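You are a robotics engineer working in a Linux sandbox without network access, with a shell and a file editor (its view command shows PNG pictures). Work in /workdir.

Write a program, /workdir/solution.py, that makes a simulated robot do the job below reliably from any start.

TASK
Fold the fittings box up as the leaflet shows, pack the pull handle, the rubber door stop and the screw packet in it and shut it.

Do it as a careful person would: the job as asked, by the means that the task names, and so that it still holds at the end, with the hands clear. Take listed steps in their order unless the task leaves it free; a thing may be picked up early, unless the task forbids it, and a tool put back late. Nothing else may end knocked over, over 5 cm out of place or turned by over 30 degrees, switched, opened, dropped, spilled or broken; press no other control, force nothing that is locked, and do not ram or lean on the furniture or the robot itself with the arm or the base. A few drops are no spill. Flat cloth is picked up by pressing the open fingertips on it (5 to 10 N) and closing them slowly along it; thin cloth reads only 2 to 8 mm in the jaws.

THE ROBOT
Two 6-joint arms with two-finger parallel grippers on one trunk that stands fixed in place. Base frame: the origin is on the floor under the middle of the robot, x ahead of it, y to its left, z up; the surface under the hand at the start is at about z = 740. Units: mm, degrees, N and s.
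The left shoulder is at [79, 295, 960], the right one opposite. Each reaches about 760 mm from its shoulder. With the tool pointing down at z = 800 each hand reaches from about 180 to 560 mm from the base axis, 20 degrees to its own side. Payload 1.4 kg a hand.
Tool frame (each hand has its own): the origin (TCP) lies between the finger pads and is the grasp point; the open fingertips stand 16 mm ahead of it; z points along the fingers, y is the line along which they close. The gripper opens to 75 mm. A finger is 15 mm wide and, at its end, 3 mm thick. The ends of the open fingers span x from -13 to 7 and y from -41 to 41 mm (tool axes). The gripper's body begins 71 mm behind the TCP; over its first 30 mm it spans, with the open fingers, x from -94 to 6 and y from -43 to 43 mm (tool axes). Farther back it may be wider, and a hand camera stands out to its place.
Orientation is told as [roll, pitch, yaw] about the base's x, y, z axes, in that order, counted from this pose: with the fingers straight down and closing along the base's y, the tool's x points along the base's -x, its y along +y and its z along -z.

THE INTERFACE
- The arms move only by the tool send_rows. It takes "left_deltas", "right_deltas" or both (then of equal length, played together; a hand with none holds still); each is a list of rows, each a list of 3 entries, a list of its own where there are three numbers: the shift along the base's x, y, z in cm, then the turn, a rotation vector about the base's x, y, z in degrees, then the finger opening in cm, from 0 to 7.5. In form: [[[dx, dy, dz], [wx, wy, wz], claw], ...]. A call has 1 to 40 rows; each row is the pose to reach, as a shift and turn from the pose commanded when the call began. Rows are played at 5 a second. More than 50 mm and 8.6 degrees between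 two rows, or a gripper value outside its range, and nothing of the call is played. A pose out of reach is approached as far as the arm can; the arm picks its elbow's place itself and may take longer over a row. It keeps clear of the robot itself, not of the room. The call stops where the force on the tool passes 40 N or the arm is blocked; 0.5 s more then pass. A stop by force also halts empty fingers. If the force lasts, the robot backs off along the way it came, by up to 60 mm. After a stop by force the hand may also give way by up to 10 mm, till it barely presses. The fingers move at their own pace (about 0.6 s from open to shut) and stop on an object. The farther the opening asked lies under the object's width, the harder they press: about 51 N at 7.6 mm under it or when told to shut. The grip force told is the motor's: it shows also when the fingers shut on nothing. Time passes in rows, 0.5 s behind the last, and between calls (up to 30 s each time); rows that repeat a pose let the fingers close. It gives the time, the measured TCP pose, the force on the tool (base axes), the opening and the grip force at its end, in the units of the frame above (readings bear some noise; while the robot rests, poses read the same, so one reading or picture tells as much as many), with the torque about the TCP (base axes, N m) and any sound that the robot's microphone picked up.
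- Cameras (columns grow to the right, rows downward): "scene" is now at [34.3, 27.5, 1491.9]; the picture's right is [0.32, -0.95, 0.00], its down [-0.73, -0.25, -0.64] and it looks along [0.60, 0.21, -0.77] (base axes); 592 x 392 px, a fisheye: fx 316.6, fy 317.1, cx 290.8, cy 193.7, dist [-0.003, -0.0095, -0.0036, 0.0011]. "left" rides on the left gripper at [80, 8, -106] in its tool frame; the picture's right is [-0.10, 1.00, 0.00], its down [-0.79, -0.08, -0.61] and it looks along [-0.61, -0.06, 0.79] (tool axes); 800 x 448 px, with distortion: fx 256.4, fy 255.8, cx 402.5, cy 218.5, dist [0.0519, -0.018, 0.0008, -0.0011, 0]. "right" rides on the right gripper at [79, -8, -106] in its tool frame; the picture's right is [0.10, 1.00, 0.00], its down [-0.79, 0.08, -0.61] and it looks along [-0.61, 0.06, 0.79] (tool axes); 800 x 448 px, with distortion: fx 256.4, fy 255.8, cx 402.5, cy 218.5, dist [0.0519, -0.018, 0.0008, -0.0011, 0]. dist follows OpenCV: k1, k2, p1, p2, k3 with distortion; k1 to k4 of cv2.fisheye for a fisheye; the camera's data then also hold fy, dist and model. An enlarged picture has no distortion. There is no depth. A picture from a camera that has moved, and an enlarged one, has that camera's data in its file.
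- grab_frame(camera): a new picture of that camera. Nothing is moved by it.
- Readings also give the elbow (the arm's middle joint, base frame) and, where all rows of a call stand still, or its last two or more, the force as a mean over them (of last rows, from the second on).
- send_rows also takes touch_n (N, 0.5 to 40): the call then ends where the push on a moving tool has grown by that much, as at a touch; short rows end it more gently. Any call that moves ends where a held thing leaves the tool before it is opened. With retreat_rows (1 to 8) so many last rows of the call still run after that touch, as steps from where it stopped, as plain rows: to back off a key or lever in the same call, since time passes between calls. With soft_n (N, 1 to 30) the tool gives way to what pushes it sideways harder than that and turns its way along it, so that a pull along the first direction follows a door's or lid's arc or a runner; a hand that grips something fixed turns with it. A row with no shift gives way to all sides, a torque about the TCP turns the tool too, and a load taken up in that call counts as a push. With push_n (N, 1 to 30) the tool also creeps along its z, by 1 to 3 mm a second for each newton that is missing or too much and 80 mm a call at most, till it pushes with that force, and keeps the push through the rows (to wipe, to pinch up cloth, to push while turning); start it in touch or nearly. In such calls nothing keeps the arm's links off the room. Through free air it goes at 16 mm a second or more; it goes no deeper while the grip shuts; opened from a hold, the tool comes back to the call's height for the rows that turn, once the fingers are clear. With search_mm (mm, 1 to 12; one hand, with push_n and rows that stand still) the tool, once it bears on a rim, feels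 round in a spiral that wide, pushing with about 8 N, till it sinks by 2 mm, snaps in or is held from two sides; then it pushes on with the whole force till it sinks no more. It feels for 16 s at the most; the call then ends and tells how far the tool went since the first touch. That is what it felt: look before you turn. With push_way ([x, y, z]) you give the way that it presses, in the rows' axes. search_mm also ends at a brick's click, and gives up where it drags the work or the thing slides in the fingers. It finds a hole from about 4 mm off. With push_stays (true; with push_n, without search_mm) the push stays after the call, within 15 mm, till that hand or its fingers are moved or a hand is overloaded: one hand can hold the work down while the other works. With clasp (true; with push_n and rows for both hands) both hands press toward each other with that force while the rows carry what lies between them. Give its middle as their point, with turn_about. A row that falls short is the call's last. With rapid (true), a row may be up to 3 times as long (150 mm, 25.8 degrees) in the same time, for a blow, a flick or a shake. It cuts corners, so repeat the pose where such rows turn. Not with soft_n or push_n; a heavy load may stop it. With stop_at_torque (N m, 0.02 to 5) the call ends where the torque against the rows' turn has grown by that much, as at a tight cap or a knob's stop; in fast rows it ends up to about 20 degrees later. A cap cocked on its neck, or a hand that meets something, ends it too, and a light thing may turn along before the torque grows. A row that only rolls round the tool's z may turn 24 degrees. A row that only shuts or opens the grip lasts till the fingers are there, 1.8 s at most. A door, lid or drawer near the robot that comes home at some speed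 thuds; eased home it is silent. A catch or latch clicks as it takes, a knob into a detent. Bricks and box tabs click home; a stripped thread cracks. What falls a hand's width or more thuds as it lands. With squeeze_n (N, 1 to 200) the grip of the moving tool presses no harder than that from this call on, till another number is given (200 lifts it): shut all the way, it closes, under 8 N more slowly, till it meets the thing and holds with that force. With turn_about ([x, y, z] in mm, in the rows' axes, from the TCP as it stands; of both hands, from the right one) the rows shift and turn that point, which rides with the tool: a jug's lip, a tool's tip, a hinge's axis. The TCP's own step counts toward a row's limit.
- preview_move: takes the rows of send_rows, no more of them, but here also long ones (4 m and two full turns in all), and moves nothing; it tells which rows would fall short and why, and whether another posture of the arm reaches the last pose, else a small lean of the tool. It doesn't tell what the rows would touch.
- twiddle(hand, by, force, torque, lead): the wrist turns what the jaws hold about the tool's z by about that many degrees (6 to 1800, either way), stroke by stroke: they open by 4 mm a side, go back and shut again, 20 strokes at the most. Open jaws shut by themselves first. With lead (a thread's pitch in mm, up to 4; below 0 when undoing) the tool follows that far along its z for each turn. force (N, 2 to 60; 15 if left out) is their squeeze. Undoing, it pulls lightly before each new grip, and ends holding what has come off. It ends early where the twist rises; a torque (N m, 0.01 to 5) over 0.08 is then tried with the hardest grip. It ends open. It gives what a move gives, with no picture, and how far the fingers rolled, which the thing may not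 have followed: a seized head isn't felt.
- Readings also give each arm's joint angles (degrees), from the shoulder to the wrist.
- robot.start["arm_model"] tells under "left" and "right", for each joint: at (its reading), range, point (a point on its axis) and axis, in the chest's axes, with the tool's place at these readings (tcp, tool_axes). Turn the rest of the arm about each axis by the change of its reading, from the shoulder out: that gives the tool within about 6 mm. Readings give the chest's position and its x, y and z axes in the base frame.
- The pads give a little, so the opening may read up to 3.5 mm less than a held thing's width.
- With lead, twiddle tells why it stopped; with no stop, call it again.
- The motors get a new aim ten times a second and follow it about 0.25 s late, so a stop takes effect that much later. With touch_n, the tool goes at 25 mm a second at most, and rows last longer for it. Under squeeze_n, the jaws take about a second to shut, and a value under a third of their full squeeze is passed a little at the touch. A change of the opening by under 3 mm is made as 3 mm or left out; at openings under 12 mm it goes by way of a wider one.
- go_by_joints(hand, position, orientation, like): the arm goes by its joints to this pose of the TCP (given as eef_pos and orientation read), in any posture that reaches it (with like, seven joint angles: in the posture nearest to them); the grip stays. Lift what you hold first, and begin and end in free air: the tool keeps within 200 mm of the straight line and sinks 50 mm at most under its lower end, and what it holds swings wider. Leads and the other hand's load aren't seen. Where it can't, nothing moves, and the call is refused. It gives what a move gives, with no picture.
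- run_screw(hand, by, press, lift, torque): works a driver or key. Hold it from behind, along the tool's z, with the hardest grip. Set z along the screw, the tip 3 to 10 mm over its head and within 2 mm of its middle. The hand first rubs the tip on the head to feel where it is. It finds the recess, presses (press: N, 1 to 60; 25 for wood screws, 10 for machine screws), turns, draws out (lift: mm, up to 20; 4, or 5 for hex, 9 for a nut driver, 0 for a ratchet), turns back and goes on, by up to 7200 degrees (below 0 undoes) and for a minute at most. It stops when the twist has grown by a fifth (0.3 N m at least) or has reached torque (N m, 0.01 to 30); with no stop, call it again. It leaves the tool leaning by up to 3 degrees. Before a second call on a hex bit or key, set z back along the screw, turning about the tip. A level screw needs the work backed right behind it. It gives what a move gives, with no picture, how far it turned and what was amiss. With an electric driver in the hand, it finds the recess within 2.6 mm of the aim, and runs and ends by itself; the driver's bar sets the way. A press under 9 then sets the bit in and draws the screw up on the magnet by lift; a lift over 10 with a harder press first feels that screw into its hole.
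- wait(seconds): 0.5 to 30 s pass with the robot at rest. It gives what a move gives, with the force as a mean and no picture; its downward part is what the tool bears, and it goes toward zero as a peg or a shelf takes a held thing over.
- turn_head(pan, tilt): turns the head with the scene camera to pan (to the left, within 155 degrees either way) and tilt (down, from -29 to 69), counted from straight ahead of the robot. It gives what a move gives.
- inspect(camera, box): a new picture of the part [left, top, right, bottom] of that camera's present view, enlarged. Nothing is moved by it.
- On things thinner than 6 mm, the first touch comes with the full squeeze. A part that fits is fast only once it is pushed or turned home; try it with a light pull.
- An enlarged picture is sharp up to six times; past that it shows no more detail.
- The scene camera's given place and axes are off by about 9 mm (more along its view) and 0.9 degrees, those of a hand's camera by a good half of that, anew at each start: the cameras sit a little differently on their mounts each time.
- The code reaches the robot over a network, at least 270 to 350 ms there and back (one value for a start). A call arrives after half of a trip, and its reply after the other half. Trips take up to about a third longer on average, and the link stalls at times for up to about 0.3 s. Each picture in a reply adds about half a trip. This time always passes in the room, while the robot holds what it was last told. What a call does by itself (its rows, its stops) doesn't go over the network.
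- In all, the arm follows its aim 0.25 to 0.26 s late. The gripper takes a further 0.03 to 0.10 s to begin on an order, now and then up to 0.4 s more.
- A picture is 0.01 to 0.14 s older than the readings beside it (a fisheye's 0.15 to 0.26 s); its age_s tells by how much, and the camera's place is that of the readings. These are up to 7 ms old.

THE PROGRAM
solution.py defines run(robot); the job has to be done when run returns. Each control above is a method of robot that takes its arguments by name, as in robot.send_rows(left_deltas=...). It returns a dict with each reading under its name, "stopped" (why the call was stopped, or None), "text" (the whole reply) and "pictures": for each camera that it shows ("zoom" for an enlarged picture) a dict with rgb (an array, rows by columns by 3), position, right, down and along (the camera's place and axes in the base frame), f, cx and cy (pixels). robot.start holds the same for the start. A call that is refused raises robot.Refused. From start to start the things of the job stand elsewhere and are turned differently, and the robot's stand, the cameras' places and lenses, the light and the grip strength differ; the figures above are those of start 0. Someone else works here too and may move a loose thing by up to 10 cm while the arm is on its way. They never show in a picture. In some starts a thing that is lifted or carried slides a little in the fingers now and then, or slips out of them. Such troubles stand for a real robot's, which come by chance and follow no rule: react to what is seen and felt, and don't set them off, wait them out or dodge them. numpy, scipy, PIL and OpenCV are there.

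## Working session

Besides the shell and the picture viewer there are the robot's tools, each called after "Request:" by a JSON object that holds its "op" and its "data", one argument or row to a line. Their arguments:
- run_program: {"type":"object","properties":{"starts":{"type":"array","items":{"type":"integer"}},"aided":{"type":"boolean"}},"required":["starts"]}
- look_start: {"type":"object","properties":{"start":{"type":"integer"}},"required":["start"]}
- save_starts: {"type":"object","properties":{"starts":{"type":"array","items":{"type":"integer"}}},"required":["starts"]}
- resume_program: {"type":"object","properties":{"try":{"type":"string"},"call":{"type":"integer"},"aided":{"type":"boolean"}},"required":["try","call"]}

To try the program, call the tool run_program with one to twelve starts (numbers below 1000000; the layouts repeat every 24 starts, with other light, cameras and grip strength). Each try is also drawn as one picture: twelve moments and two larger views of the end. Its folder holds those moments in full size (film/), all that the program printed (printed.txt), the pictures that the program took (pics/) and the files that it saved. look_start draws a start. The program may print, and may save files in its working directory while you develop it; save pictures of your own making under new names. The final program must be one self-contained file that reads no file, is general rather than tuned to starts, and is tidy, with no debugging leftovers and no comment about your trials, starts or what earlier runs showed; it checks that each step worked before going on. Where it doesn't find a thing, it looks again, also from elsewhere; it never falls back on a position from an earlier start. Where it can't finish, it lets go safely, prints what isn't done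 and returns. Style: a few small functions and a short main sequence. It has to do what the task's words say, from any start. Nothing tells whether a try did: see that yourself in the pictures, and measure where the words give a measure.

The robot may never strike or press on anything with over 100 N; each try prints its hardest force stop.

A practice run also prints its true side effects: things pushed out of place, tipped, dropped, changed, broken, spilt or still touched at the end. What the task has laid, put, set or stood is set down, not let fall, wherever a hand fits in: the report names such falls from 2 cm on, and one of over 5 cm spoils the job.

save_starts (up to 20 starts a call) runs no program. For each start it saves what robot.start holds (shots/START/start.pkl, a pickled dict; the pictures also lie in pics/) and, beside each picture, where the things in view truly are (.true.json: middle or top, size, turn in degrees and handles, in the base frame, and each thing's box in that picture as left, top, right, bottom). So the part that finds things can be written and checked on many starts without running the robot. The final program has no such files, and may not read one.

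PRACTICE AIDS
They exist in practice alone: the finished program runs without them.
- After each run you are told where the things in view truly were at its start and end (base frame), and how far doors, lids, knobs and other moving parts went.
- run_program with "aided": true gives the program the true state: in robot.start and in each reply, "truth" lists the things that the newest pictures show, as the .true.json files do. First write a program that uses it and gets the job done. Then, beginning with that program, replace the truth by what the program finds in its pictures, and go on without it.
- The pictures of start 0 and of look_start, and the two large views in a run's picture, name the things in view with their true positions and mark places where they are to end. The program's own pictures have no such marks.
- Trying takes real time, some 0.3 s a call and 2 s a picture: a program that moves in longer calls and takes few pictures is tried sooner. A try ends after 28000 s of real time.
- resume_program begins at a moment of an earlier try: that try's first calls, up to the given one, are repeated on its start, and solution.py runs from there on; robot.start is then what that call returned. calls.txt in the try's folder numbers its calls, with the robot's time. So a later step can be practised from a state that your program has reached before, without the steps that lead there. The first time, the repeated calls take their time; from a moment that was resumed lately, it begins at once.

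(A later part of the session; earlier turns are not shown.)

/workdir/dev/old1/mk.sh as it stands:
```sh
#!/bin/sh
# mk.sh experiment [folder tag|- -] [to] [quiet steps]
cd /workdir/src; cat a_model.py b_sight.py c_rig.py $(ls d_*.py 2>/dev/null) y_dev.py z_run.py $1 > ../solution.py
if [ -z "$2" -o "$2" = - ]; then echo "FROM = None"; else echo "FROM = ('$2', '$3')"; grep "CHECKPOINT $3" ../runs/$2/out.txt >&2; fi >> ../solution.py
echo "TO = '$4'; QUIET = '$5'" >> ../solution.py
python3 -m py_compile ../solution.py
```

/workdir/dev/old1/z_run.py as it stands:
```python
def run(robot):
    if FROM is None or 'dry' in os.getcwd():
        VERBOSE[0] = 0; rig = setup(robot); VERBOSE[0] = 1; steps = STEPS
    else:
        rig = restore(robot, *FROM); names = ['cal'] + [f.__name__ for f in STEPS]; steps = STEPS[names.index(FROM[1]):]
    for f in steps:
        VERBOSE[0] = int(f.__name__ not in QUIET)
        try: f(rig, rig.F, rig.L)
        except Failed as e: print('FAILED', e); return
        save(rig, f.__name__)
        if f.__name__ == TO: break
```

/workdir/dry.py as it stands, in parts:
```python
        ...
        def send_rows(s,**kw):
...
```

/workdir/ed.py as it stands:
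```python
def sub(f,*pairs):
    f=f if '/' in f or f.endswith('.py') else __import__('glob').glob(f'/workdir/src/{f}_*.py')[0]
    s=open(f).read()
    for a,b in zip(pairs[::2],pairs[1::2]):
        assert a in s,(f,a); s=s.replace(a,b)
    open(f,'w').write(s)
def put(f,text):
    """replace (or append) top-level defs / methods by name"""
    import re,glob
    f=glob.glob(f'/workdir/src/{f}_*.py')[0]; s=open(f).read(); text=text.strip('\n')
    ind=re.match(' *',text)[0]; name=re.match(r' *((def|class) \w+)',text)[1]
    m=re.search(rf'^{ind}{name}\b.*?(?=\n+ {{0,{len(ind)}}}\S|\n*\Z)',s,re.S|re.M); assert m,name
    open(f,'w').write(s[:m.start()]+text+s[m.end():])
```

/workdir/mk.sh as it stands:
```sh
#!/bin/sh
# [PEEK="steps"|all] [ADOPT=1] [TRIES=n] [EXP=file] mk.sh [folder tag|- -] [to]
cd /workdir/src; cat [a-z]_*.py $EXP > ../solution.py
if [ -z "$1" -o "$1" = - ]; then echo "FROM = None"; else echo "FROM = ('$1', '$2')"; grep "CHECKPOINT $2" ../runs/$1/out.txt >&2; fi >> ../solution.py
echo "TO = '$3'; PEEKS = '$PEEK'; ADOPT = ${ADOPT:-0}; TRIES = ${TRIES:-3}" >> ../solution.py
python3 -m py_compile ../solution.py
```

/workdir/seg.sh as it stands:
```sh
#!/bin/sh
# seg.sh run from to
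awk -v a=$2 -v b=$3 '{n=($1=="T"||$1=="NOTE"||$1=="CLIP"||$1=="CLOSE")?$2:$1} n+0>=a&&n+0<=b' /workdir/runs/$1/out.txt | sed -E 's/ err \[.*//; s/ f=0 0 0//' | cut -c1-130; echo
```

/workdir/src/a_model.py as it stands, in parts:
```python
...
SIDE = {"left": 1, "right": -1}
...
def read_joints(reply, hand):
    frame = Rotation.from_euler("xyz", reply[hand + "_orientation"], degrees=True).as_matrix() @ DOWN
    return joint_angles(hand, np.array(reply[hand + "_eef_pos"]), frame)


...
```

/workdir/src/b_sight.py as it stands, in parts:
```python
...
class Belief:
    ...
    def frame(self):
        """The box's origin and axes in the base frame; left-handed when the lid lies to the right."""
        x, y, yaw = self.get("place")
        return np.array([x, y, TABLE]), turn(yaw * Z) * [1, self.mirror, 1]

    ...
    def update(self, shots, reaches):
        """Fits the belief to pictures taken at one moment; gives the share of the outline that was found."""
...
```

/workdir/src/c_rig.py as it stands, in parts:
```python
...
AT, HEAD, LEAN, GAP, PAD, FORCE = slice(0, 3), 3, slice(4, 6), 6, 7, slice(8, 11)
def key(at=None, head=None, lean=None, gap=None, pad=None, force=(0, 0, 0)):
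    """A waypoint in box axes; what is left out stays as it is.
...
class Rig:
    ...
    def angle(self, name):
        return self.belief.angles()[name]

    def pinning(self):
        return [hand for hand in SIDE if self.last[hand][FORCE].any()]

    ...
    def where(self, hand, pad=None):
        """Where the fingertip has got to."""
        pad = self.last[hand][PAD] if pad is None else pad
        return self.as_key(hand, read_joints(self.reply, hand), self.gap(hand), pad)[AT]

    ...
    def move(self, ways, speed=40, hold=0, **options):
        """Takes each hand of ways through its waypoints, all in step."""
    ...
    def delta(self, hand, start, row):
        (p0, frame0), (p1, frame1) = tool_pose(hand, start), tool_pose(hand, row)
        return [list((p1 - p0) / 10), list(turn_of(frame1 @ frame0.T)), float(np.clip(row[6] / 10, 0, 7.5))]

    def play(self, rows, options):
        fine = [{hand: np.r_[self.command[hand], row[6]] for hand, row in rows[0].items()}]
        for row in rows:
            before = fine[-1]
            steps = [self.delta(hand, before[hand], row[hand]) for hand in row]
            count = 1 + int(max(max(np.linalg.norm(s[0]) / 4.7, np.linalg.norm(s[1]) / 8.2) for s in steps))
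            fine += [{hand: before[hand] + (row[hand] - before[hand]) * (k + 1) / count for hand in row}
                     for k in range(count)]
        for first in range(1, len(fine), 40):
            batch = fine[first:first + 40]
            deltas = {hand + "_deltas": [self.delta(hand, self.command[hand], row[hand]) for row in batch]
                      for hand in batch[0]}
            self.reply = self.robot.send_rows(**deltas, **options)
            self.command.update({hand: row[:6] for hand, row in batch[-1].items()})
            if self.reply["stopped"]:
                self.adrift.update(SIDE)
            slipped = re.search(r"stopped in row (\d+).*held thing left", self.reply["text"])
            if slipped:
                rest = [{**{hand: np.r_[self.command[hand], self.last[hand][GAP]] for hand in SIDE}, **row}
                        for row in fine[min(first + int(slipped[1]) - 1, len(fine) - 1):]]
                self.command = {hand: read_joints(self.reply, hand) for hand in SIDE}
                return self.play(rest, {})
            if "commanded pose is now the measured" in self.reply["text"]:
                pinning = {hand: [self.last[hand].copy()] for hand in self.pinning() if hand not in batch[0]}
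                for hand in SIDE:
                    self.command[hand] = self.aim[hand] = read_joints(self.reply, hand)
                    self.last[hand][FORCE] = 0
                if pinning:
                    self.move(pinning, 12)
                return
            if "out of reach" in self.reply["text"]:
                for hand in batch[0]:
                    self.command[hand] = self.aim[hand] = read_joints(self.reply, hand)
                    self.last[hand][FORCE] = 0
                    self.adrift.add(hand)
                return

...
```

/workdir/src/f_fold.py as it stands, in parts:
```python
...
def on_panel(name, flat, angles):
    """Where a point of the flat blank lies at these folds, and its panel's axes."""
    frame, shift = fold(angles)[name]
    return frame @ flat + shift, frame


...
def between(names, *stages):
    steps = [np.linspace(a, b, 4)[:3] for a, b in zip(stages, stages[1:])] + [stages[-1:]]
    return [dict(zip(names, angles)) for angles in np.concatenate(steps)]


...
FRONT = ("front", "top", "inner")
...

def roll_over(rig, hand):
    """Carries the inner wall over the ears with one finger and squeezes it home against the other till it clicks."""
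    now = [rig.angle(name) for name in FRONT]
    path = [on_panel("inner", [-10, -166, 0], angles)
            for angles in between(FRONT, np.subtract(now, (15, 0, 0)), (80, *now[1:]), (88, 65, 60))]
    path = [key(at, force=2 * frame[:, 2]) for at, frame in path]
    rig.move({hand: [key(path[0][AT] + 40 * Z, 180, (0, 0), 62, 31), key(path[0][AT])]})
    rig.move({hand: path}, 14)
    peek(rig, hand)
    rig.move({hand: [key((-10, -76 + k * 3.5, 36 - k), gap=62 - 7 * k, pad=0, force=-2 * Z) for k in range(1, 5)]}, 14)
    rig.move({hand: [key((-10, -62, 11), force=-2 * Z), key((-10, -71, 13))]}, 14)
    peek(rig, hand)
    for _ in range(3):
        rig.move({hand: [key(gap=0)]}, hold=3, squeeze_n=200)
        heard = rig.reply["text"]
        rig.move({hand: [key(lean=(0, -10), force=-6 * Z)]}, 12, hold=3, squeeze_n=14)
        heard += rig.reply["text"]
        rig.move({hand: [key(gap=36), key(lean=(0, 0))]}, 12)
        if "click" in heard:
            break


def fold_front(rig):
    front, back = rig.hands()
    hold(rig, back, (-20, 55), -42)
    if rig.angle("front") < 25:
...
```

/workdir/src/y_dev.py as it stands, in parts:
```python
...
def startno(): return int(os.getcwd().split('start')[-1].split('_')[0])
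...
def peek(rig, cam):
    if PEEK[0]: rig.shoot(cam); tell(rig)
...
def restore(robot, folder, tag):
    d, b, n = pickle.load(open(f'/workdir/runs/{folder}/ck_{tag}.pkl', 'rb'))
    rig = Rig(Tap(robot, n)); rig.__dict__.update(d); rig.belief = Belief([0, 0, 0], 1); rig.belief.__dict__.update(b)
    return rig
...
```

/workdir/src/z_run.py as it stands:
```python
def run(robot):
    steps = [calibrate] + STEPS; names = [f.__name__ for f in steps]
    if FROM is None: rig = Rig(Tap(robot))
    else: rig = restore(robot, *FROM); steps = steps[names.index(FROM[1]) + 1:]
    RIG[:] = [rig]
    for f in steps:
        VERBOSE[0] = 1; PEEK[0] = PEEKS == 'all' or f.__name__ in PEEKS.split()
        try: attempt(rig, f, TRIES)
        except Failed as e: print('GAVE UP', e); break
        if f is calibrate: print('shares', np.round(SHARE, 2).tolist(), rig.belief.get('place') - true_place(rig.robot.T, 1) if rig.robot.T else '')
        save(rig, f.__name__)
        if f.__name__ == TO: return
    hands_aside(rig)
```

```bash
cd /workdir; cat > /tmp/e.py <<'E'
from ed import *
sub('c','''            slipped = re.search(r"stopped in row (\\d+).*held thing left", self.reply["text"])
            if slipped:
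                rest = [{**{hand: np.r_[self.command[hand], self.last[hand][GAP]] for hand in SIDE}, **row}
                        for row in fine[min(first + int(slipped[1]) - 1, len(fine) - 1):]]
''','''            harmless = re.search(r"row (\\d+).*(held thing left|short by [0-2]\\.\\d mm)", self.reply["text"])
            if harmless and first + int(harmless[1]) < len(fine):
                rest = [{**{hand: np.r_[self.command[hand], self.last[hand][GAP]] for hand in SIDE}, **row}
                        for row in fine[first + int(harmless[1]):]]
''')
sub('y',"f'/workdir/runs/{folder}/ck_{tag}.pkl'","f'/workdir/runs/{folder}_start{startno()}/ck_{tag}.pkl'")
put('f','''def roll_over(rig, hand):
    """Carries the inner wall over the ears with one finger and squeezes it home against the other till it clicks."""
    now = [rig.angle(name) for name in FRONT]
    stages = [np.subtract(now, (15, 0, 0)), (66, *now[1:]), (73, 70, 37), (79, 78, 55), (85, 85, 72)]
    path = [on_panel("inner", [-10, -166, 0], angles) for angles in between(FRONT, *stages)]
    path = [key(at, force=frame[:, 2] * push) for (at, frame), push in zip(path, np.interp(range(13), (0, 3, 6), (0, 1, 5)))]
    rig.move({hand: [key(path[0][AT] + 40 * Z, 180, (0, 0), 66, 33), key(path[0][AT])]})
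    for k in (0, 3, 6, 9):
        rig.move({hand: path[k + 1:k + 4]}, 14)
        peek(rig, hand)
    rig.move({hand: [key((-10, -62, 11), gap=36, pad=0, force=-2 * Z), key((-10, -71, 13))]}, 14)
    peek(rig, hand)
    for _ in range(3):
        if rig.where(hand)[2] > 28:
            break
        rig.move({hand: [key(gap=0)]}, hold=3, squeeze_n=200)
        heard = rig.reply["text"]
        peek(rig, hand)
        rig.move({hand: [key(lean=(0, -10), force=-6 * Z)]}, 12, hold=3, squeeze_n=14)
        heard += rig.reply["text"]
        peek(rig, hand)
        rig.move({hand: [key(gap=36), key(lean=(0, 0))]}, 12)
        if "click" in heard:
            break
''')
E
PYTHONPATH=. python3 /tmp/e.py; sed -i 's#../runs/$1/out.txt#../runs/$1_*/out.txt#' mk.sh; ADOPT=1 PEEK=all TRIES=1 ./mk.sh 055 fold_front_ears fold_front; cat ed.py
```

```text
def sub(f,*pairs):
    f=f if '/' in f or f.endswith('.py') else __import__('glob').glob(f'/workdir/src/{f}_*.py')[0]
    s=open(f).read()
    for a,b in zip(pairs[::2],pairs[1::2]):
        assert a in s,(f,a); s=s.replace(a,b)
    open(f,'w').write(s)
def put(f,text):
    """replace (or append) top-level defs / methods by name"""
    import re,glob
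    f=glob.glob(f'/workdir/src/{f}_*.py')[0]; s=open(f).read(); text=text.strip('\n')
    ind=re.match(' *',text)[0]; name=re.match(r' *((def|class) \w+)',text)[1]
    m=re.search(rf'^{ind}{name}\b.*?(?=\n+ {{0,{len(ind)}}}\S|\n*\Z)',s,re.S|re.M); assert m,name
    open(f,'w').write(s[:m.start()]+text+s[m.end():])../runs/055_start1/out.txt:CHECKPOINT fold_front_ears 157 t=399
../runs/055_start18/out.txt:CHECKPOINT fold_front_ears 181 t=456
../runs/055_start3/out.txt:CHECKPOINT fold_front_ears 166 t=419
../runs/055_start5/out.txt:CHECKPOINT fold_front_ears 157 t=403
```

Request:
{"op": "resume_program", "data": {
  "try": "055_start1",
  "call": 157,
  "aided": true
}}

```text
start 1: the program ran to its end; ended at 493 s after 42 calls; force stops 0; side effects: none; picture: runs/056_start1/film.png
truly, at the start (base frame, mm): fittings box middle [489.0, -105.0, 741.0], turned 2.0 degrees; pull handle middle [587.0, 306.0, 750.0], turned -35.0 degrees; fittings box inside top [489.0, -104.0, 743.0], turned 2.0 degrees; rubber door stop middle [446.0, 262.0, 750.0], turned -62.0 degrees; screw packet middle [679.0, -95.0, 750.0], turned 38.0 degrees; hanger screw middle [470.0, 478.0, 762.0], turned 0.0 degrees; hanger screw middle [470.0, 453.0, 762.0], turned 0.0 degrees; hanger screw middle [470.0, 503.0, 762.0], turned 0.0 degrees; hanger screw middle [470.0, 528.0, 762.0], turned 0.0 degrees; screw block middle [470.0, 490.0, 750.0], turned -90.0 degrees; hub cap middle [400.0, 660.0, 745.0], turned 0.0 degrees; electric cross screwdriver middle [584.0, 470.0, 899.0], turned -90.0 degrees; way bar (green end pushed in: it drives in; red: o middle [579.0, 470.0, 848.0], slid to 5.0 (shut -5.0, open 5.0); fittings box inner wall middle [495.0, -262.0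, 741.0], turned to -0.0 degrees (shut 90.0, open 0.0); fittings box left front ear middle [367.0, -212.0, 741.0], turned to -0.0 degrees (shut 90.0, open 0.0); electric cross screwdriver shaft middle [585.0, 470.0, 795.0], turned to -0.0 degrees (shut 0.0, open 360.0)
truly, at the end (base frame, mm): fittings box middle [396.0, -88.0, 742.0], turned -1.0 degrees; pull handle middle [587.0, 306.0, 750.0], turned -35.0 degrees; fittings box inside top [396.0, -86.0, 743.0], turned -1.0 degrees; rubber door stop middle [398.0, 302.0, 750.0], turned -33.0 degrees; screw packet middle [405.0, -356.0, 750.0], turned -2.0 degrees; hanger screw middle [470.0, 478.0, 762.0], turned 0.0 degrees; hanger screw middle [470.0, 453.0, 762.0], turned 0.0 degrees; hanger screw middle [470.0, 503.0, 762.0], turned 0.0 degrees; hanger screw middle [470.0, 528.0, 762.0], turned 0.0 degrees; screw block middle [470.0, 490.0, 750.0], turned -90.0 degrees; electric cross screwdriver middle [584.0, 470.0, 899.0], turned -90.0 degrees; hub cap middle [400.0, 660.0, 745.0], turned 0.0 degrees; way bar (green end pushed in: it drives in; red: o middle [579.0, 470.0, 848.0], slid to 5.0 (shut -5.0, open 5.0); fittings box inner wall middle [394.0, -191.0, 811.0], turned to 16.8 degrees (shut 90.0, open 0.0); fittings box wall top middle [394.0, -195.0, 784.0], turned to 31.9 degrees (shut 90.0, open 0.0); electric cross screwdriver shaft middle [585.0, 470.0, 795.0], turned to -0.0 degrees (shut 0.0, open 360.0)
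truly, parts that move: way bar (green end pushed in: it drives in; red: o slides from -5 (shut) to 5 (open) mm: 5 at the start, 5 to 5 on the way, 5 at the end; fittings box inner wall turns from 90 (shut) to 0 (open) degrees: -0 at the start, -0 to 35.3 on the way, 16.8 at the end; fittings box left front ear turns from 90 (shut) to 0 (open) degrees: -0 at the start, -16.7 to 140 on the way, 78.9 at the end; electric cross screwdriver shaft turns from 0 (shut) to 360 (open) degrees: -0 at the start, -0 to -0 on the way, -0 at the end; fittings box left side turns from 90 (shut) to 0 (open) degrees: 0 at the start, 0 to 142.4 on the way, 78.9 at the end; fittings box left lid wing turns from 90 (shut) to 0 (open) degrees: 0 at the start, 0 to 0 on the way, 0 at the end; fittings box wall top turns from 90 (shut) to 0 (open) degrees: -0 at the start, -0.4 to 60.3 on the way, 31.9 at the end; fittings box lid flap turns from 90 (shut) to 0 (open) degrees: 0 at the start, 0 to 0 on the way, 0 at the end
```

```bash
cd /workdir; ./seg.sh $(ls runs | tail -1) 178 260
```

```text
   T 178 front=51 top=60 inner=27 
179 r at=-18 -110 35 o=180 0 -5 d=0 -1 2 F=-5 -1 0 g=3
180 r at=-18 -103 112 o=180 0 -5 d=0 2 -1 F=1 2 2 g=36
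181 r at=0 -205 115 o=180 0 0 d=0 0 0 F=4 -1 -1 g=36
   T 182 front=43 top=30 inner=13 | saw front=48(43) top=28 inner=12 fit 0.99
183 r at=-10 -136 61 o=180 0 0 d=-1 2 0 F=0 1 -2 g=66
184 r at=-10 -86 85 o=180 0 0 d=2 -1 -2 f=0 1 0 F=4 3 1 g=66
   T 185 front=64 top=33 inner=15 ffe=79 nfe=80 
186 r at=-10 -52 54 o=180 0 0 d=3 11 6 f=0 0 -5 F=0 -1 -10 g=66
   T 187 front=92 top=52 inner=28 fs=78 ffe=117 ns=78 nfe=115 
188 r at=-10 -50 36 o=180 0 0 d=3 12 20 f=0 -3 -4 F=0 -2 -16 g=66
   T 189 front=94 inner=31 fs=80 ffe=121 ns=81 nfe=119 
190 r at=-10 -57 23 o=180 0 0 d=3 17 31 f=0 -4 -2 F=0 -5 -20 g=67
   T 191 inner=34 
192 r at=-10 -71 13 o=180 0 0 d=4 10 36 F=-2 -2 -15 g=46
   T 193 front=92 top=60 fs=86 ns=86 
194 r at=0 -205 115 o=180 0 0 d=1 -5 -1 F=0 -1 2 g=35
196 l at=-26 57 90 o=180 0 -42 d=2 -2 0 F=-1 -1 2 g=0
197 l at=-142 557 250 o=180 0 0 d=-1 0 0 F=3 3 3 g=0
197 r at=-146 -383 250 o=180 0 0 d=0 -1 -1 F=2 -2 2 g=35
```

```bash
cd /workdir; for r in 033 034 035 036 037 038 039 040; do for d in runs/${r}_*; do echo "== $d"; grep -hE "^ +T|TRUE|truth" $d/out.txt | grep -E "fs=|ns=|side" | head -14 | cut -c1-110 | tr -s ' ' | tr '\n' ';' | head -c 900; echo; done; done
```

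```text
== runs/033_start18
 T 72 [392. 91. -3.] tilt 0 fs=86 ns=152 nfe=-50 nbe=-55; T 74 [403. 91. -8.] tilt 0 fs=86 fbe=-11 ns=96 nfe=-30 nbe=-45;
== runs/034_start18
 T 73 [384. 97. -1.] tilt 0 fs=86 fbe=-11 ns=86 nfe=142 nbe=-45; T 75 [384. 97. -1.] tilt 0 fs=86 fbe=-11 ns=86 nfe=76 nbe=-45; T 78 [384. 97. -1.] tilt 0 fs=81 ffe=118 fbe=-11 ns=86 nfe=76 nbe=-45; T 80 [384. 97. -1.] tilt 0 fs=77 ffe=64 ns=86 nfe=76 nbe=-45; T 88 [384. 97. -1.] tilt 0 fs=77 ffe=64 ns=86 nfe=76 nbe=-28; T 91 [384. 97. -1.] tilt 0 fs=77 ffe=64 ns=86 nfe=76 nbe=-27;
== runs/035_start18
 T 72 [384. 97. -1.] tilt 0 fs=86 fbe=-11 ns=85 nfe=141 nbe=-45; T 74 [384. 97. -1.] tilt 0 fs=86 fbe=-11 ns=85 nfe=75 nbe=-45; T 77 [384. 97. -1.] tilt 0 fs=73 ffe=144 fbe=-11 ns=85 nfe=75 nbe=-45; T 79 [384. 97. -1.] tilt 0 fs=74 ffe=77 ns=85 nfe=75 nbe=-45; T 86 [385. 97. -1.] tilt 0 fs=75 ffe=78 ns=86 nfe=75 nbe=144; T 88 [385. 97. -1.] tilt 0 fs=75 ffe=78 ns=86 nfe=75 nbe=77; T 91 [385. 97. -1.] tilt 0 fs=75 ffe=77 fbe=135 ns=86 nfe=75 nbe=77; T 93 [385. 97. -1.] tilt 0 fs=75 ffe=77 fbe=72 ns=86 nfe=75 nbe=77; T 102 -2 gap 58.6 48.3 [385. 97. -1.] tilt 0 top=24 inner=19 fs=75 ffe=73 fbe=72 ns=86 nfe=75 nbe=77; T 104 [385. 97. -1.] tilt 0 top=7 inner=4 fs=75 ffe=70 fbe=72 ns=86 nfe=75 nbe=77; T 108 [385. 97. -1.] tilt 0 front=87 top=75 inner=49 fs=87 ffe=90 fbe=72 ns=87 nfe=90 nbe=77; T 110 [385. 97. -1.] tilt 0 front=46 top=38 inner=25 fs=86 ffe=83 fbe=72 ns=88 nfe=84 nbe=77; T 113 
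== runs/036_start18
 T 113 [385. 98. -1.] tilt 0 front=78 top=66 inner=35 fs=85 ffe=88 fbe=72 ns=87 nfe=88 nbe=77; T 115 [385. 98. -1.] tilt 0 front=73 top=74 inner=33 fs=87 ffe=88 fbe=72 ns=87 nfe=88 nbe=77; T 117 [385. 98. -1.] tilt 0 front=69 top=83 inner=30 fs=90 ffe=88 fbe=72 ns=90 nfe=88 nbe=77; T 119 [385. 98. -1.] tilt 0 front=68 top=84 inner=29 fs=90 ffe=88 fbe=72 ns=90 nfe=88 nbe=77; T 121 [385. 98. -1.] tilt 0 front=68 top=83 inner=30 fs=90 ffe=88 fbe=72 ns=90 nfe=88 nbe=77; T 123 [385. 98. -1.] tilt 0 front=65 top=81 inner=33 fs=90 ffe=88 fbe=72 ns=90 nfe=88 nbe=77; T 125 [385. 98. -1.] tilt 0 front=69 top=70 inner=48 fs=91 ffe=98 fbe=72 ns=91 nfe=97 nbe=77; T 128 [385. 98. -1.] tilt 0 front=46 top=47 inner=25 fs=86 ffe=83 fbe=72 ns=91 nfe=88 nbe=77;
== runs/037_start18
 T 113 [385. 98. -1.] tilt 0 front=82 top=71 inner=47 fs=88 ffe=89 fbe=72 ns=88 nfe=89 nbe=77; T 115 [385. 98. -1.] tilt 0 front=89 top=76 inner=46 fs=88 ffe=90 fbe=72 ns=88 nfe=90 nbe=77; T 117 [385. 98. -1.] tilt 0 front=90 top=97 inner=48 fs=90 ffe=90 fbe=72 ns=90 nfe=90 nbe=77; T 119 [385. 98. -1.] tilt 0 front=89 top=96 inner=49 fs=90 ffe=90 fbe=72 ns=90 nfe=90 nbe=77; T 121 [385. 98. -1.] tilt 0 front=89 top=96 inner=63 fs=90 ffe=90 fbe=72 ns=90 nfe=90 nbe=77; T 123 [385. 98. -1.] tilt 0 front=89 top=82 inner=83 fs=89 ffe=90 fbe=72 ns=90 nfe=90 nbe=77; T 125 [385. 98. -1.] tilt 0 front=90 top=70 inner=110 fs=88 ffe=90 fbe=72 ns=90 nfe=90 nbe=77; T 127 [385. 98. -1.] tilt 0 front=90 top=70 inner=109 fs=88 ffe=90 fbe=72 ns=90 nfe=90 nbe=77; T 130 [386. 98. -1.] tilt 0 front=90 top=70 inner=108 fs=88 ffe=90 fbe=72 ns=90 nfe=90 nbe=77;
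== runs/038_start18
 T 133 [386. 98. -1.] tilt 0 front=90 top=70 inner=108 fs=88 ffe=90 ns=90 nfe=90 nbe=77; T 135 [386. 98. -1.] tilt 0 front=90 top=70 inner=108 fs=88 ffe=90 ns=90 nfe=90 nbe=77; T 137 [386. 98. -1.] tilt 0 front=90 top=70 inner=108 fs=88 ffe=90 ns=90 nfe=90 nbe=77; T 140 [386. 98. -1.] tilt 0 front=90 top=70 inner=108 fs=88 ffe=90 fbe=72 ns=90 nfe=90 nbe=77; T 147 -2 gap 45.6 36.1 [386. 98. -1.] tilt 0 top=70 inner=106 fs=88 fbe=72 fw=49 ns=90 nbe=77; T 149 [386. 98. -1.] tilt 0 top=70 inner=106 fs=88 fbe=72 fw=23 ns=90 nbe=77; T 152 [386. 98. -1.] tilt 0 top=70 inner=105 fs=88 fbe=72 fw=172 ns=90 nbe=77; T 154 [386. 98. -1.] tilt 0 front=69 inner=64 fs=88 fbe=72 fw=93 ns=90 nbe=77; T 158 -2 gap 47.9 35.1 [386. 98. -1.] tilt 0 front=51 inner=63 fs=86 fbe=72 fw=93 ns=90 nbe=77 nw=52; T 160 [386. 98. -1.] tilt 0 inner=63 fs=86 fbe=72 fw=93 ns=90 nfe=87 nbe=77 nw=24; T 163 [386. 98. -1.] til
== runs/039_start18
 T 133 30 [386. 98. -1.] tilt 0 front=90 top=70 inner=110 fs=88 fbe=72 ns=90 nfe=90 nbe=77; T 135 200 [386. 98. -1.] tilt 0 front=90 top=71 inner=110 fs=88 fbe=72 ns=90 nfe=90 nbe=77; T 137 14 [386. 98. -1.] tilt 0 front=90 top=71 inner=110 fs=88 fbe=72 ns=90 nfe=90 nbe=77; T 139 8 [386. 98. -1.] tilt 0 front=90 top=71 inner=109 fs=88 fbe=72 ns=90 nfe=90 nbe=77; T 141 14 [386. 98. -1.] tilt 0 front=90 top=80 inner=101 fs=89 fbe=72 ns=90 nfe=90 nbe=77; T 143 30 [386. 98. -1.] tilt 1 front=90 top=81 inner=99 back=1 fs=89 fbe=72 ns=90 nfe=90 nbe=77; T 145 200 [386. 97. -1.] tilt 0 front=90 top=77 inner=104 fs=89 fbe=72 ns=90 nfe=90 nbe=77; T 148 [386. 98. -1.] tilt 0 front=90 top=77 inner=102 fs=89 fbe=72 ns=90 nfe=90 nbe=77;
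== runs/040_start18
 T 113 [385. 98. -1.] tilt 0 front=82 top=70 inner=47 fs=88 ffe=89 fbe=72 ns=88 nfe=89 nbe=77; T 116 [385. 98. -1.] tilt 0 front=88 top=94 inner=47 fs=90 ffe=90 fbe=72 ns=90 nfe=90 nbe=77; T 118 [385. 98. -1.] tilt 0 front=89 top=87 inner=76 fs=89 ffe=90 fbe=72 ns=90 nfe=90 nbe=77; T 120 [385. 98. -1.] tilt 0 front=90 top=82 inner=81 fs=89 ffe=90 fbe=72 ns=90 nfe=90 nbe=77; T 123 [386. 98. -1.] tilt 0 front=90 top=70 inner=110 fs=88 ffe=90 fbe=72 ns=90 nfe=90 nbe=77; T 125 [386. 98. -1.] tilt 0 front=90 top=79 inner=101 fs=89 ffe=90 fbe=72 ns=90 nfe=90 nbe=77; T 129 [386. 98. -1.] tilt 0 front=90 top=79 inner=100 fs=89 ffe=90 fbe=72 ns=90 nfe=90 nbe=77; T 136 -2 gap 47.9 36.1 [386. 98. -1.] tilt 0 top=79 inner=100 fs=89 fbe=72 fw=49 ns=90 nbe=77; T 138 [386. 98. -1.] tilt 0 top=79 inner=100 fs=89 fbe=72 fw=23 ns=90 nbe=77; T 141 [386. 98. -1.] tilt 0 top=79 inner=100 fs=89 fbe=72 fw=172 
```

```bash
cd /workdir; cat > /tmp/e.py <<'E'
from ed import *
sub('f','(66, *now[1:]), (73, 70, 37), (79, 78, 55), (85, 85, 72)]','(60, *now[1:]), (60, 75, 45), (72, 80, 55), (83, 85, 72)]',
'''    for k in (0, 3, 6, 9):
        rig.move({hand: path[k + 1:k + 4]}, 14)
''','''    for k in range(3, 13):
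        rig.move({hand: path[k if k > 3 else 1:k + 1]}, 14)
''')
E
PYTHONPATH=. python3 /tmp/e.py; ADOPT=1 PEEK=all TRIES=1 ./mk.sh 055 fold_front_ears fold_front 2>/dev/null
```

```text
(no output)
```

Request:
{"op": "resume_program", "data": {
  "try": "055_start1",
  "call": 157,
  "aided": true
}}

```text
start 1: the program ran to its end; ended at 507 s after 57 calls; force stops 1, the hardest at 47 N; side effects: none; picture: runs/057_start1/film.png
truly, at the start (base frame, mm): fittings box middle [489.0, -105.0, 741.0], turned 2.0 degrees; pull handle middle [587.0, 306.0, 750.0], turned -35.0 degrees; fittings box inside top [489.0, -104.0, 743.0], turned 2.0 degrees; rubber door stop middle [446.0, 262.0, 750.0], turned -62.0 degrees; screw packet middle [679.0, -95.0, 750.0], turned 38.0 degrees; hanger screw middle [470.0, 478.0, 762.0], turned 0.0 degrees; hanger screw middle [470.0, 453.0, 762.0], turned 0.0 degrees; hanger screw middle [470.0, 503.0, 762.0], turned 0.0 degrees; hanger screw middle [470.0, 528.0, 762.0], turned 0.0 degrees; screw block middle [470.0, 490.0, 750.0], turned -90.0 degrees; hub cap middle [400.0, 660.0, 745.0], turned 0.0 degrees; electric cross screwdriver middle [584.0, 470.0, 899.0], turned -90.0 degrees; way bar (green end pushed in: it drives in; red: o middle [579.0, 470.0, 848.0], slid to 5.0 (shut -5.0, open 5.0); fittings box inner wall middle [495.0, -262.0, 741.0], turned to -0.0 degrees (shut 90.0, open 0.0); fittings box left front ear middle [367.0, -212.0, 741.0], turned to -0.0 degrees (shut 90.0, open 0.0); electric cross screwdriver shaft middle [585.0, 470.0, 795.0], turned to -0.0 degrees (shut 0.0, open 360.0)
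truly, at the end (base frame, mm): fittings box middle [396.0, -89.0, 742.0], turned 0.0 degrees; pull handle middle [587.0, 306.0, 750.0], turned -35.0 degrees; fittings box inside top [396.0, -87.0, 743.0], turned 0.0 degrees; rubber door stop middle [398.0, 302.0, 750.0], turned -33.0 degrees; screw packet middle [405.0, -356.0, 750.0], turned -2.0 degrees; screw block middle [470.0, 490.0, 750.0], turned -90.0 degrees; electric cross screwdriver middle [584.0, 470.0, 899.0], turned -90.0 degrees; fittings box inner wall middle [395.0, -194.0, 806.0], turned to 15.1 degrees (shut 90.0, open 0.0); fittings box wall top middle [395.0, -200.0, 780.0], turned to 45.2 degrees (shut 90.0, open 0.0); fittings box left front ear middle [317.0, -168.0, 771.0], turned to 77.1 degrees (shut 90.0, open 0.0); tool block middle [585.0, 470.0, 775.0], turned -90.0 degrees; fittings box lid flap middle [398.0, 200.0, 742.0], turned to 0.0 degrees (shut 90.0, open 0.0); fittings box front wall middle [395.0, -183.0, 759.0], turned to 44.8 degrees (shut 90.0, open 0.0); fittings box right front ear middle [474.0, -170.0, 771.0], turned to 75.4 degrees (shut 90.0, open 0.0); fittings box left lid wing middle [282.0, 113.0, 742.0], turned to 0.0 degrees (shut 90.0, open 0.0); nylon wheel middle [400.0, 805.0, 745.0], turned -90.0 degrees
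truly, parts that move: way bar (green end pushed in: it drives in; red: o slides from -5 (shut) to 5 (open) mm: 5 at the start, 5 to 5 on the way, 5 at the end; fittings box inner wall turns from 90 (shut) to 0 (open) degrees: -0 at the start, -0 to 34.9 on the way, 15.1 at the end; fittings box left front ear turns from 90 (shut) to 0 (open) degrees: -0 at the start, -0 to 118.2 on the way, 77.1 at the end; electric cross screwdriver shaft turns from 0 (shut) to 360 (open) degrees: -0 at the start, -0 to -0 on the way, -0 at the end; fittings box lid flap turns from 90 (shut) to 0 (open) degrees: 0 at the start, 0 to 0 on the way, 0 at the end; fittings box wall top turns from 90 (shut) to 0 (open) degrees: -0 at the start, -0.5 to 82.7 on the way, 45.2 at the end; fittings box front wall turns from 90 (shut) to 0 (open) degrees: 0 at the start, -0.1 to 88.4 on the way, 44.8 at the end; fittings box right front ear turns from 90 (shut) to 0 (open) degrees: 75.1 at the start, 72.2 to 119.4 on the way, 75.4 at the end
```

```bash
cd /workdir; ./seg.sh $(ls runs | tail -1) 178 260
```

```text
   T 178 front=43 top=83 
179 r at=-18 -110 35 o=180 0 -5 d=0 -2 1 F=-5 -1 0 g=3
NOTE 180 ["right hand out of reach, approached as far as the arm can: row 1 (row 1: the arm can't take that pose from this posture
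NOTE 181 ['stopped in row 4 (left hand): the force on the tool passed its limit at 47 N (the readings are from after the stop); th
182 r at=-18 -103 112 o=180 0 -5 d=9 -7 -71 F=-1 -1 1 g=36
183 r at=0 -205 115 o=180 0 0 d=1 0 2 F=0 -1 3 g=36
   T 184 front=41 top=44 inner=11 | saw front=44(41) top=35(44) inner=15(11) fit 0.94
185 r at=-10 -131 62 o=180 0 0 d=-1 0 -1 F=0 0 -2 g=66
186 r at=-10 -87 82 o=180 0 0 d=-1 -1 -2 f=0 1 0 F=5 3 -1 g=66
   T 187 front=57 top=46 inner=14 
188 r at=-10 -75 75 o=180 0 0 d=0 3 -1 f=0 2 -2 F=4 3 -2 g=66
   T 189 front=62 top=58 inner=18 ffe=79 nfe=79 
190 r at=-10 -67 64 o=180 0 0 d=0 3 5 f=0 1 -3 F=2 2 -8 g=66
   T 191 front=67 top=62 inner=22 ffe=87 nfe=86 
192 r at=-10 -63 50 o=180 0 0 d=1 9 11 f=0 0 -5 F=0 -1 -13 g=66
   T 193 front=76 top=64 inner=25 fs=76 ffe=105 ns=76 nfe=104 
194 r at=-10 -60 46 o=180 0 0 d=1 10 12 f=0 -1 -5 F=0 -3 -13 g=66
   T 195 front=81 fs=79 ffe=113 ns=79 nfe=112 
196 r at=-10 -57 42 o=180 0 0 d=1 12 13 f=0 -2 -5 F=1 -3 -14 g=66
   T 197 front=84 top=67 fs=82 ffe=119 ns=82 nfe=118 
198 r at=-10 -55 38 o=180 0 0 d=0 8 11 f=0 -2 -4 F=-1 -3 -11 g=66
   T 199 front=81 top=79 inner=27 fs=91 ffe=115 ns=91 nfe=113 
200 r at=-10 -55 32 o=180 0 0 d=0 8 14 f=0 -3 -4 F=0 -3 -14 g=66
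   T 201  
202 r at=-10 -56 28 o=180 0 0 d=0 8 19 f=0 -4 -3 F=0 -5 -16 g=66
   T 203  
204 r at=-10 -58 24 o=180 0 0 d=0 10 23 f=0 -4 -2 F=0 -5 -17 g=66
   T 205 ffe=113 
206 r at=-10 -71 13 o=180 0 0 d=1 3 34 F=-1 -1 -12 g=42
   T 207 front=79 inner=30 ffe=111 nfe=108 y=-89 
208 r at=0 -205 115 o=180 0 0 d=-1 -4 0 F=0 0 3 g=36
211 l at=-26 53 90 o=180 -4 -44 d=3 -1 -1 F=0 1 2 g=0
212 l at=-142 557 250 o=180 0 0 d=1 2 -1 F=3 3 3 g=0
212 r at=-145 -383 250 o=180 0 0 d=-1 1 0 F=2 -3 2 g=36
   T 214 front=45 top=45 inner=15 ffe=75 nfe=77 | saw front=48(45) top=42(45) inner=18 fit 0.70
```

```bash
cd /workdir; cat > /tmp/e.py <<'E'
from ed import *
put('c','''    def play(self, rows, options):
        fine = [{hand: np.r_[self.command[hand], row[6]] for hand, row in rows[0].items()}]
        for row in rows:
            before = fine[-1]
            steps = [self.delta(hand, before[hand], row[hand]) for hand in row]
            count = 1 + int(max(max(np.linalg.norm(s[0]) / 4.7, np.linalg.norm(s[1]) / 8.2) for s in steps))
            fine += [{hand: before[hand] + (row[hand] - before[hand]) * (k + 1) / count for hand in row}
                     for k in range(count)]
        batch = fine[1:41]
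        deltas = {hand + "_deltas": [self.delta(hand, self.command[hand], row[hand]) for row in batch] for hand in batch[0]}
        self.reply = self.robot.send_rows(**deltas, **options)
        cut = re.search(r"(stopped in|out of reach.*?) row (\\d+)(.*)", self.reply["text"])
        played = int(cut[2]) if cut else len(batch)
        self.command.update({hand: row[:6] for hand, row in fine[played].items()})
        rest = self.after_cut(cut[3], fine[played], fine[played + 1:]) if cut else fine[played + 1:]
        if rest:
            self.play(rest, {})

    def after_cut(self, why, moved, rest):
        """Takes in that a call ended early; gives the rows to go on with, in which a pinning hand presses again."""
        self.adrift.update(SIDE)
        if not re.search(r"held thing left|short by [0-2]\\.\\d mm", why):
            rest = []
            for hand in moved:
                self.aim[hand], self.last[hand][FORCE] = read_joints(self.reply, hand), 0
                self.command[hand] = self.aim[hand]
        if "now the measured" in why:
            pins = {hand: np.r_[self.command[hand], self.last[hand][GAP]] for hand in self.pinning()}
            self.command = {hand: read_joints(self.reply, hand) for hand in SIDE}
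            rest = [{**pins, **row} for row in rest or [{}] if pins or row]
        return rest
''')
put('f','''def on_inner(*stages):
    """The inner finger on the inner wall, through these folds and pushes."""
    poses = [(*on_panel("inner", [-10, -166, 0], stage), stage["push"]) for stage in between(FRONT + ("push",), *stages)]
    return [key(at, 180, (0, 0), 66, 33, push * frame[:, 2]) for at, frame, push in poses]


def roll_over(rig, hand):
    """Carries the inner wall over the ears with one finger and squeezes it home against the other till it clicks."""
    wall, *curl = (rig.angle(name) for name in FRONT)
    level, eased, down = (74, 78, 45, 5), (84, 57, 27, 2.5), (82, 80, 58, 5)
    path = on_inner((wall - 15, *curl, 0), (76, *curl, 1.5), level)
    rig.move({hand: [path[0] + key(40 * Z, 0, (0, 0), 0, 0), path[0]]})
    rig.move({hand: path}, 14)
    peek(rig, hand)
    for _ in range(3):
        rig.move({hand: on_inner(level, eased)}, 8, hold=2)
        peek(rig, hand)
        rig.move({hand: on_inner(eased, down)}, 14)
        peek(rig, hand)
        if rig.where(hand)[2] < 41:
            break
    rig.move({hand: on_inner(down, (85, 85, 72, 5))}, 14)
    peek(rig, hand)
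    rig.move({hand: [key((-10, -62, 11), gap=36, pad=0, force=-2 * Z), key((-10, -71, 13))]}, 14)
    peek(rig, hand)
    for _ in range(3):
        if rig.where(hand)[2] > 28:
            break
        rig.move({hand: [key(gap=0)]}, hold=3, squeeze_n=200)
        heard = rig.reply["text"]
        peek(rig, hand)
        rig.move({hand: [key(lean=(0, -10), force=-6 * Z)]}, 12, hold=3, squeeze_n=14)
        heard += rig.reply["text"]
        peek(rig, hand)
        rig.move({hand: [key(gap=36), key(lean=(0, 0))]}, 12)
        if "click" in heard:
            break
'''.replace('def on_inner','def roll_over_',1))
E
sed -i "s/^put('f','''def on_inner/TXT=('''def on_inner/; s/^'''.replace('def on_inner','def roll_over_',1))/''')\nimport re\ns=open('src\/f_fold.py').read(); a=s.index('def roll_over'); b=s.index('def fold_front(')\nopen('src\/f_fold.py','w').write(s[:a]+TXT+'\\\\n\\\\n'+s[b:])/" /tmp/e.py; PYTHONPATH=. python3 /tmp/e.py; grep -n "^def \|^    def " src/f_fold.py | sed -n 14,24p; grep -h "NOTE" runs/0[345]*/out.txt | sed -E 's/NOTE [0-9]+//; s/[0-9.]+/N/g; s/left|right/H/g' | sort | uniq -c | sort -rn | cut -c1-330 | head -24
```

```text
124:def fold_ears(rig, hand, end, width, least):
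140:def fold_back_ears(rig):
146:def fold_front_ears(rig):
158:def along_top(wall, top, depth=58, gap=None):
164:def crease_top(rig, hand):
178:def on_inner(*stages):
184:def roll_over(rig, hand):
217:def fold_front(rig):
239:def fold_wings(rig):
246:def fold_flap(rig):
253:def lift_lid(rig, hand):
     10  ['stopped in row N (H hand): the held thing H the tool; the commanded pose is now the measured one']
     10  ['stopped in row N (H hand): the force on the tool passed its limit at N N (the readings are from after the stop); the commanded pose is now the measured one']
      7  ['the H forearm leant on something, up to N N']
      5  ['stopped in row N (H hand): the arm was blocked (hand on something outside); the commanded pose is now the measured one']
      5  ["H hand out of reach, approached as far as the arm can: row N (row N: the arm would meet the robot's body; short by N mm and N degrees)"]
      3  ['stopped in row N (H hand): the arm was blocked; the commanded pose is now the measured one']
      3  ['H hand out of reach, approached as far as the arm can: row N (row N: joint N at its end (N is at the shoulder); short by N mm and N degrees)']
      3  ["H hand out of reach, approached as far as the arm can: row N (row N: the arm can't take that pose from this posture; short by N mm and N degrees)"]
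      2  ['heard: click, click']
      1  ['the H forearm leant on something, up to N N', 'stopped in row N (H hand): the force on the tool passed its limit at N N (the readings are from after the stop); the commanded pose is now the measured one']
      1  ['heard: thud']
      1  ['H hand out of reach, approached as far as the arm can: row N (row N: the arm would meet the other arm; short by N mm and N degrees)']
```

```bash
cd /workdir; sed -n 176,216p src/f_fold.py | head -12; ADOPT=1 PEEK=all TRIES=1 ./mk.sh 055 fold_front_ears fold_front 2>/dev/null; tail -2 solution.py
```

```text
def on_inner(*stages):
    """The inner finger on the inner wall, through these folds and pushes."""
    poses = [(*on_panel("inner", [-10, -166, 0], stage), stage["push"]) for stage in between(FRONT + ("push",), *stages)]
    return [key(at, 180, (0, 0), 66, 33, push * frame[:, 2]) for at, frame, push in poses]


def roll_over(rig, hand):
    """Carries the inner wall over the ears with one finger and squeezes it home against the other till it clicks."""
    wall, *curl = (rig.angle(name) for name in FRONT)
    level, eased, down = (74, 78, 45, 5), (84, 57, 27, 2.5), (82, 80, 58, 5)
FROM = ('055', 'fold_front_ears')
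TO = 'fold_front'; PEEKS = 'all'; ADOPT = 1; TRIES = 1
```

Request:
{"op": "resume_program", "data": {
  "try": "055_start1",
  "call": 157,
  "aided": true
}}

```text
start 1: the program ran to its end; ended at 507 s after 49 calls; force stops 0; side effects: none; picture: runs/058_start1/film.png
truly, at the start (base frame, mm): fittings box middle [489.0, -105.0, 741.0], turned 2.0 degrees; pull handle middle [587.0, 306.0, 750.0], turned -35.0 degrees; fittings box inside top [489.0, -104.0, 743.0], turned 2.0 degrees; rubber door stop middle [446.0, 262.0, 750.0], turned -62.0 degrees; screw packet middle [679.0, -95.0, 750.0], turned 38.0 degrees; hanger screw middle [470.0, 478.0, 762.0], turned 0.0 degrees; hanger screw middle [470.0, 453.0, 762.0], turned 0.0 degrees; hanger screw middle [470.0, 503.0, 762.0], turned 0.0 degrees; hanger screw middle [470.0, 528.0, 762.0], turned 0.0 degrees; screw block middle [470.0, 490.0, 750.0], turned -90.0 degrees; hub cap middle [400.0, 660.0, 745.0], turned 0.0 degrees; electric cross screwdriver middle [584.0, 470.0, 899.0], turned -90.0 degrees; way bar (green end pushed in: it drives in; red: o middle [579.0, 470.0, 848.0], slid to 5.0 (shut -5.0, open 5.0); fittings box inner wall middle [495.0, -262.0, 741.0], turned to -0.0 degrees (shut 90.0, open 0.0); fittings box left front ear middle [367.0, -212.0, 741.0], turned to -0.0 degrees (shut 90.0, open 0.0); electric cross screwdriver shaft middle [585.0, 470.0, 795.0], turned to -0.0 degrees (shut 0.0, open 360.0)
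truly, at the end (base frame, mm): fittings box middle [397.0, -89.0, 742.0], turned -1.0 degrees; pull handle middle [587.0, 306.0, 750.0], turned -35.0 degrees; fittings box inside top [397.0, -88.0, 743.0], turned -1.0 degrees; rubber door stop middle [398.0, 302.0, 750.0], turned -33.0 degrees; screw packet middle [405.0, -356.0, 750.0], turned -2.0 degrees; fittings box lid flap middle [401.0, 199.0, 742.0], turned to 0.0 degrees (shut 90.0, open 0.0); fittings box wall top middle [396.0, -163.0, 791.0], turned to 78.7 degrees (shut 90.0, open 0.0); fittings box front wall middle [396.0, -166.0, 766.0], turned to 89.5 degrees (shut 90.0, open 0.0); fittings box inner wall middle [396.0, -159.0, 768.0], turned to 100.3 degrees (shut 90.0, open 0.0); fittings box right front ear middle [469.0, -164.0, 767.0], turned to 89.6 degrees (shut 90.0, open 0.0); fittings box left front ear middle [323.0, -162.0, 767.0], turned to 89.6 degrees (shut 90.0, open 0.0); fittings box lid middle [400.0, 108.0, 742.0], turned to -0.0 degrees (shut 90.0, open 0.0); fittings box right lid wing middle [515.0, 109.0, 742.0], turned to 0.1 degrees (shut 90.0, open 0.0); fittings box left lid wing middle [284.0, 113.0, 742.0], turned to 0.0 degrees (shut 90.0, open 0.0); fittings box right side middle [499.0, -91.0, 766.0], turned to 88.8 degrees (shut 90.0, open 0.0); fittings box left side middle [295.0, -88.0, 766.0], turned to 88.8 degrees (shut 90.0, open 0.0)
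truly, parts that move: way bar (green end pushed in: it drives in; red: o slides from -5 (shut) to 5 (open) mm: 5 at the start, 5 to 5 on the way, 5 at the end; fittings box inner wall turns from 90 (shut) to 0 (open) degrees: -0 at the start, -0 to 111.3 on the way, 100.3 at the end; fittings box left front ear turns from 90 (shut) to 0 (open) degrees: -0 at the start, -0 to 111.8 on the way, 89.6 at the end; electric cross screwdriver shaft turns from 0 (shut) to 360 (open) degrees: -0 at the start, -0 to -0 on the way, -0 at the end; fittings box lid flap turns from 90 (shut) to 0 (open) degrees: 0 at the start, 0 to 0 on the way, 0 at the end; fittings box wall top turns from 90 (shut) to 0 (open) degrees: -0 at the start, -0.1 to 94.7 on the way, 78.7 at the end; fittings box front wall turns from 90 (shut) to 0 (open) degrees: 0 at the start, -0.1 to 90.5 on the way, 89.5 at the end; fittings box right front ear turns from 90 (shut) to 0 (open) degrees: 75.1 at the start, 72.1 to 113.4 on the way, 89.6 at the end
```

```bash
cd /workdir; ./seg.sh $(ls runs | tail -1) 178 260
```

```text
   T 178 front=49 top=67 inner=22 
179 r at=-18 -110 35 o=180 0 -5 d=-1 -1 2 F=-3 0 0 g=3
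180 r at=-18 -103 112 o=180 0 -5 d=0 2 -1 F=1 1 4 g=36
181 r at=0 -205 115 o=180 0 0 d=0 1 1 F=4 -1 0 g=36
   T 182 front=42 top=35 inner=12 | saw front=48(42) top=28(35) inner=12 fit 0.94
183 r at=-10 -134 62 o=180 0 0 d=-1 1 0 F=-1 0 -1 g=66
184 r at=-10 -52 44 o=180 0 0 d=3 8 14 f=0 -1 -5 F=0 -1 -13 g=66
   T 185 front=88 top=57 inner=30 fs=80 ffe=113 ns=81 nfe=112 
186 r at=-10 -44 63 o=180 0 0 d=3 -1 1 f=0 1 -2 F=0 1 1 g=66
   T 187 front=83 inner=25 ffe=97 nfe=96 
188 r at=-10 -50 32 o=180 0 0 d=2 3 1 f=0 -3 -4 F=0 -5 -7 g=66
   T 189 front=86 top=87 inner=42 fs=90 ffe=89 ns=90 nfe=89 
190 r at=-10 -57 23 o=180 0 0 d=2 0 -1 f=0 -4 -2 F=0 -5 -4 g=66
   T 191 front=89 top=95 inner=61 
192 r at=-10 -71 13 o=180 0 0 d=2 11 0 F=-4 -7 3 g=44
   T 193 front=87 top=84 inner=55 y=-89 
194 r at=-10 -71 13 o=180 0 0 d=1 -2 1 F=-3 -1 1 g=9
   T 195 front=90 top=69 inner=111 
196 r at=-10 -71 13 o=180 0 -10 d=1 -4 0 f=0 0 -6 F=3 5 -7 g=13
   T 197 top=76 inner=104 
198 r at=-10 -71 13 o=180 0 0 d=1 -1 0 F=-4 -1 2 g=36
199 r at=-10 -71 13 o=180 0 0 d=1 -1 0 F=-5 0 -1 g=9
   T 200  
NOTE 201 ['heard: click, click']
201 r at=-10 -71 13 o=180 0 -10 d=0 -3 -1 f=0 0 -6 F=3 4 -6 g=13
   T 202 top=79 inner=101 
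203 r at=-10 -71 13 o=180 0 0 d=0 -2 0 F=-4 -3 1 g=36
204 r at=0 -205 115 o=180 0 0 d=0 -1 1 F=0 0 2 g=36
   T 205  | saw front=90 top=80 inner=100 fit 0.86
206 l at=0 335 115 o=180 0 0 d=2 0 1 F=3 1 1 g=0
```

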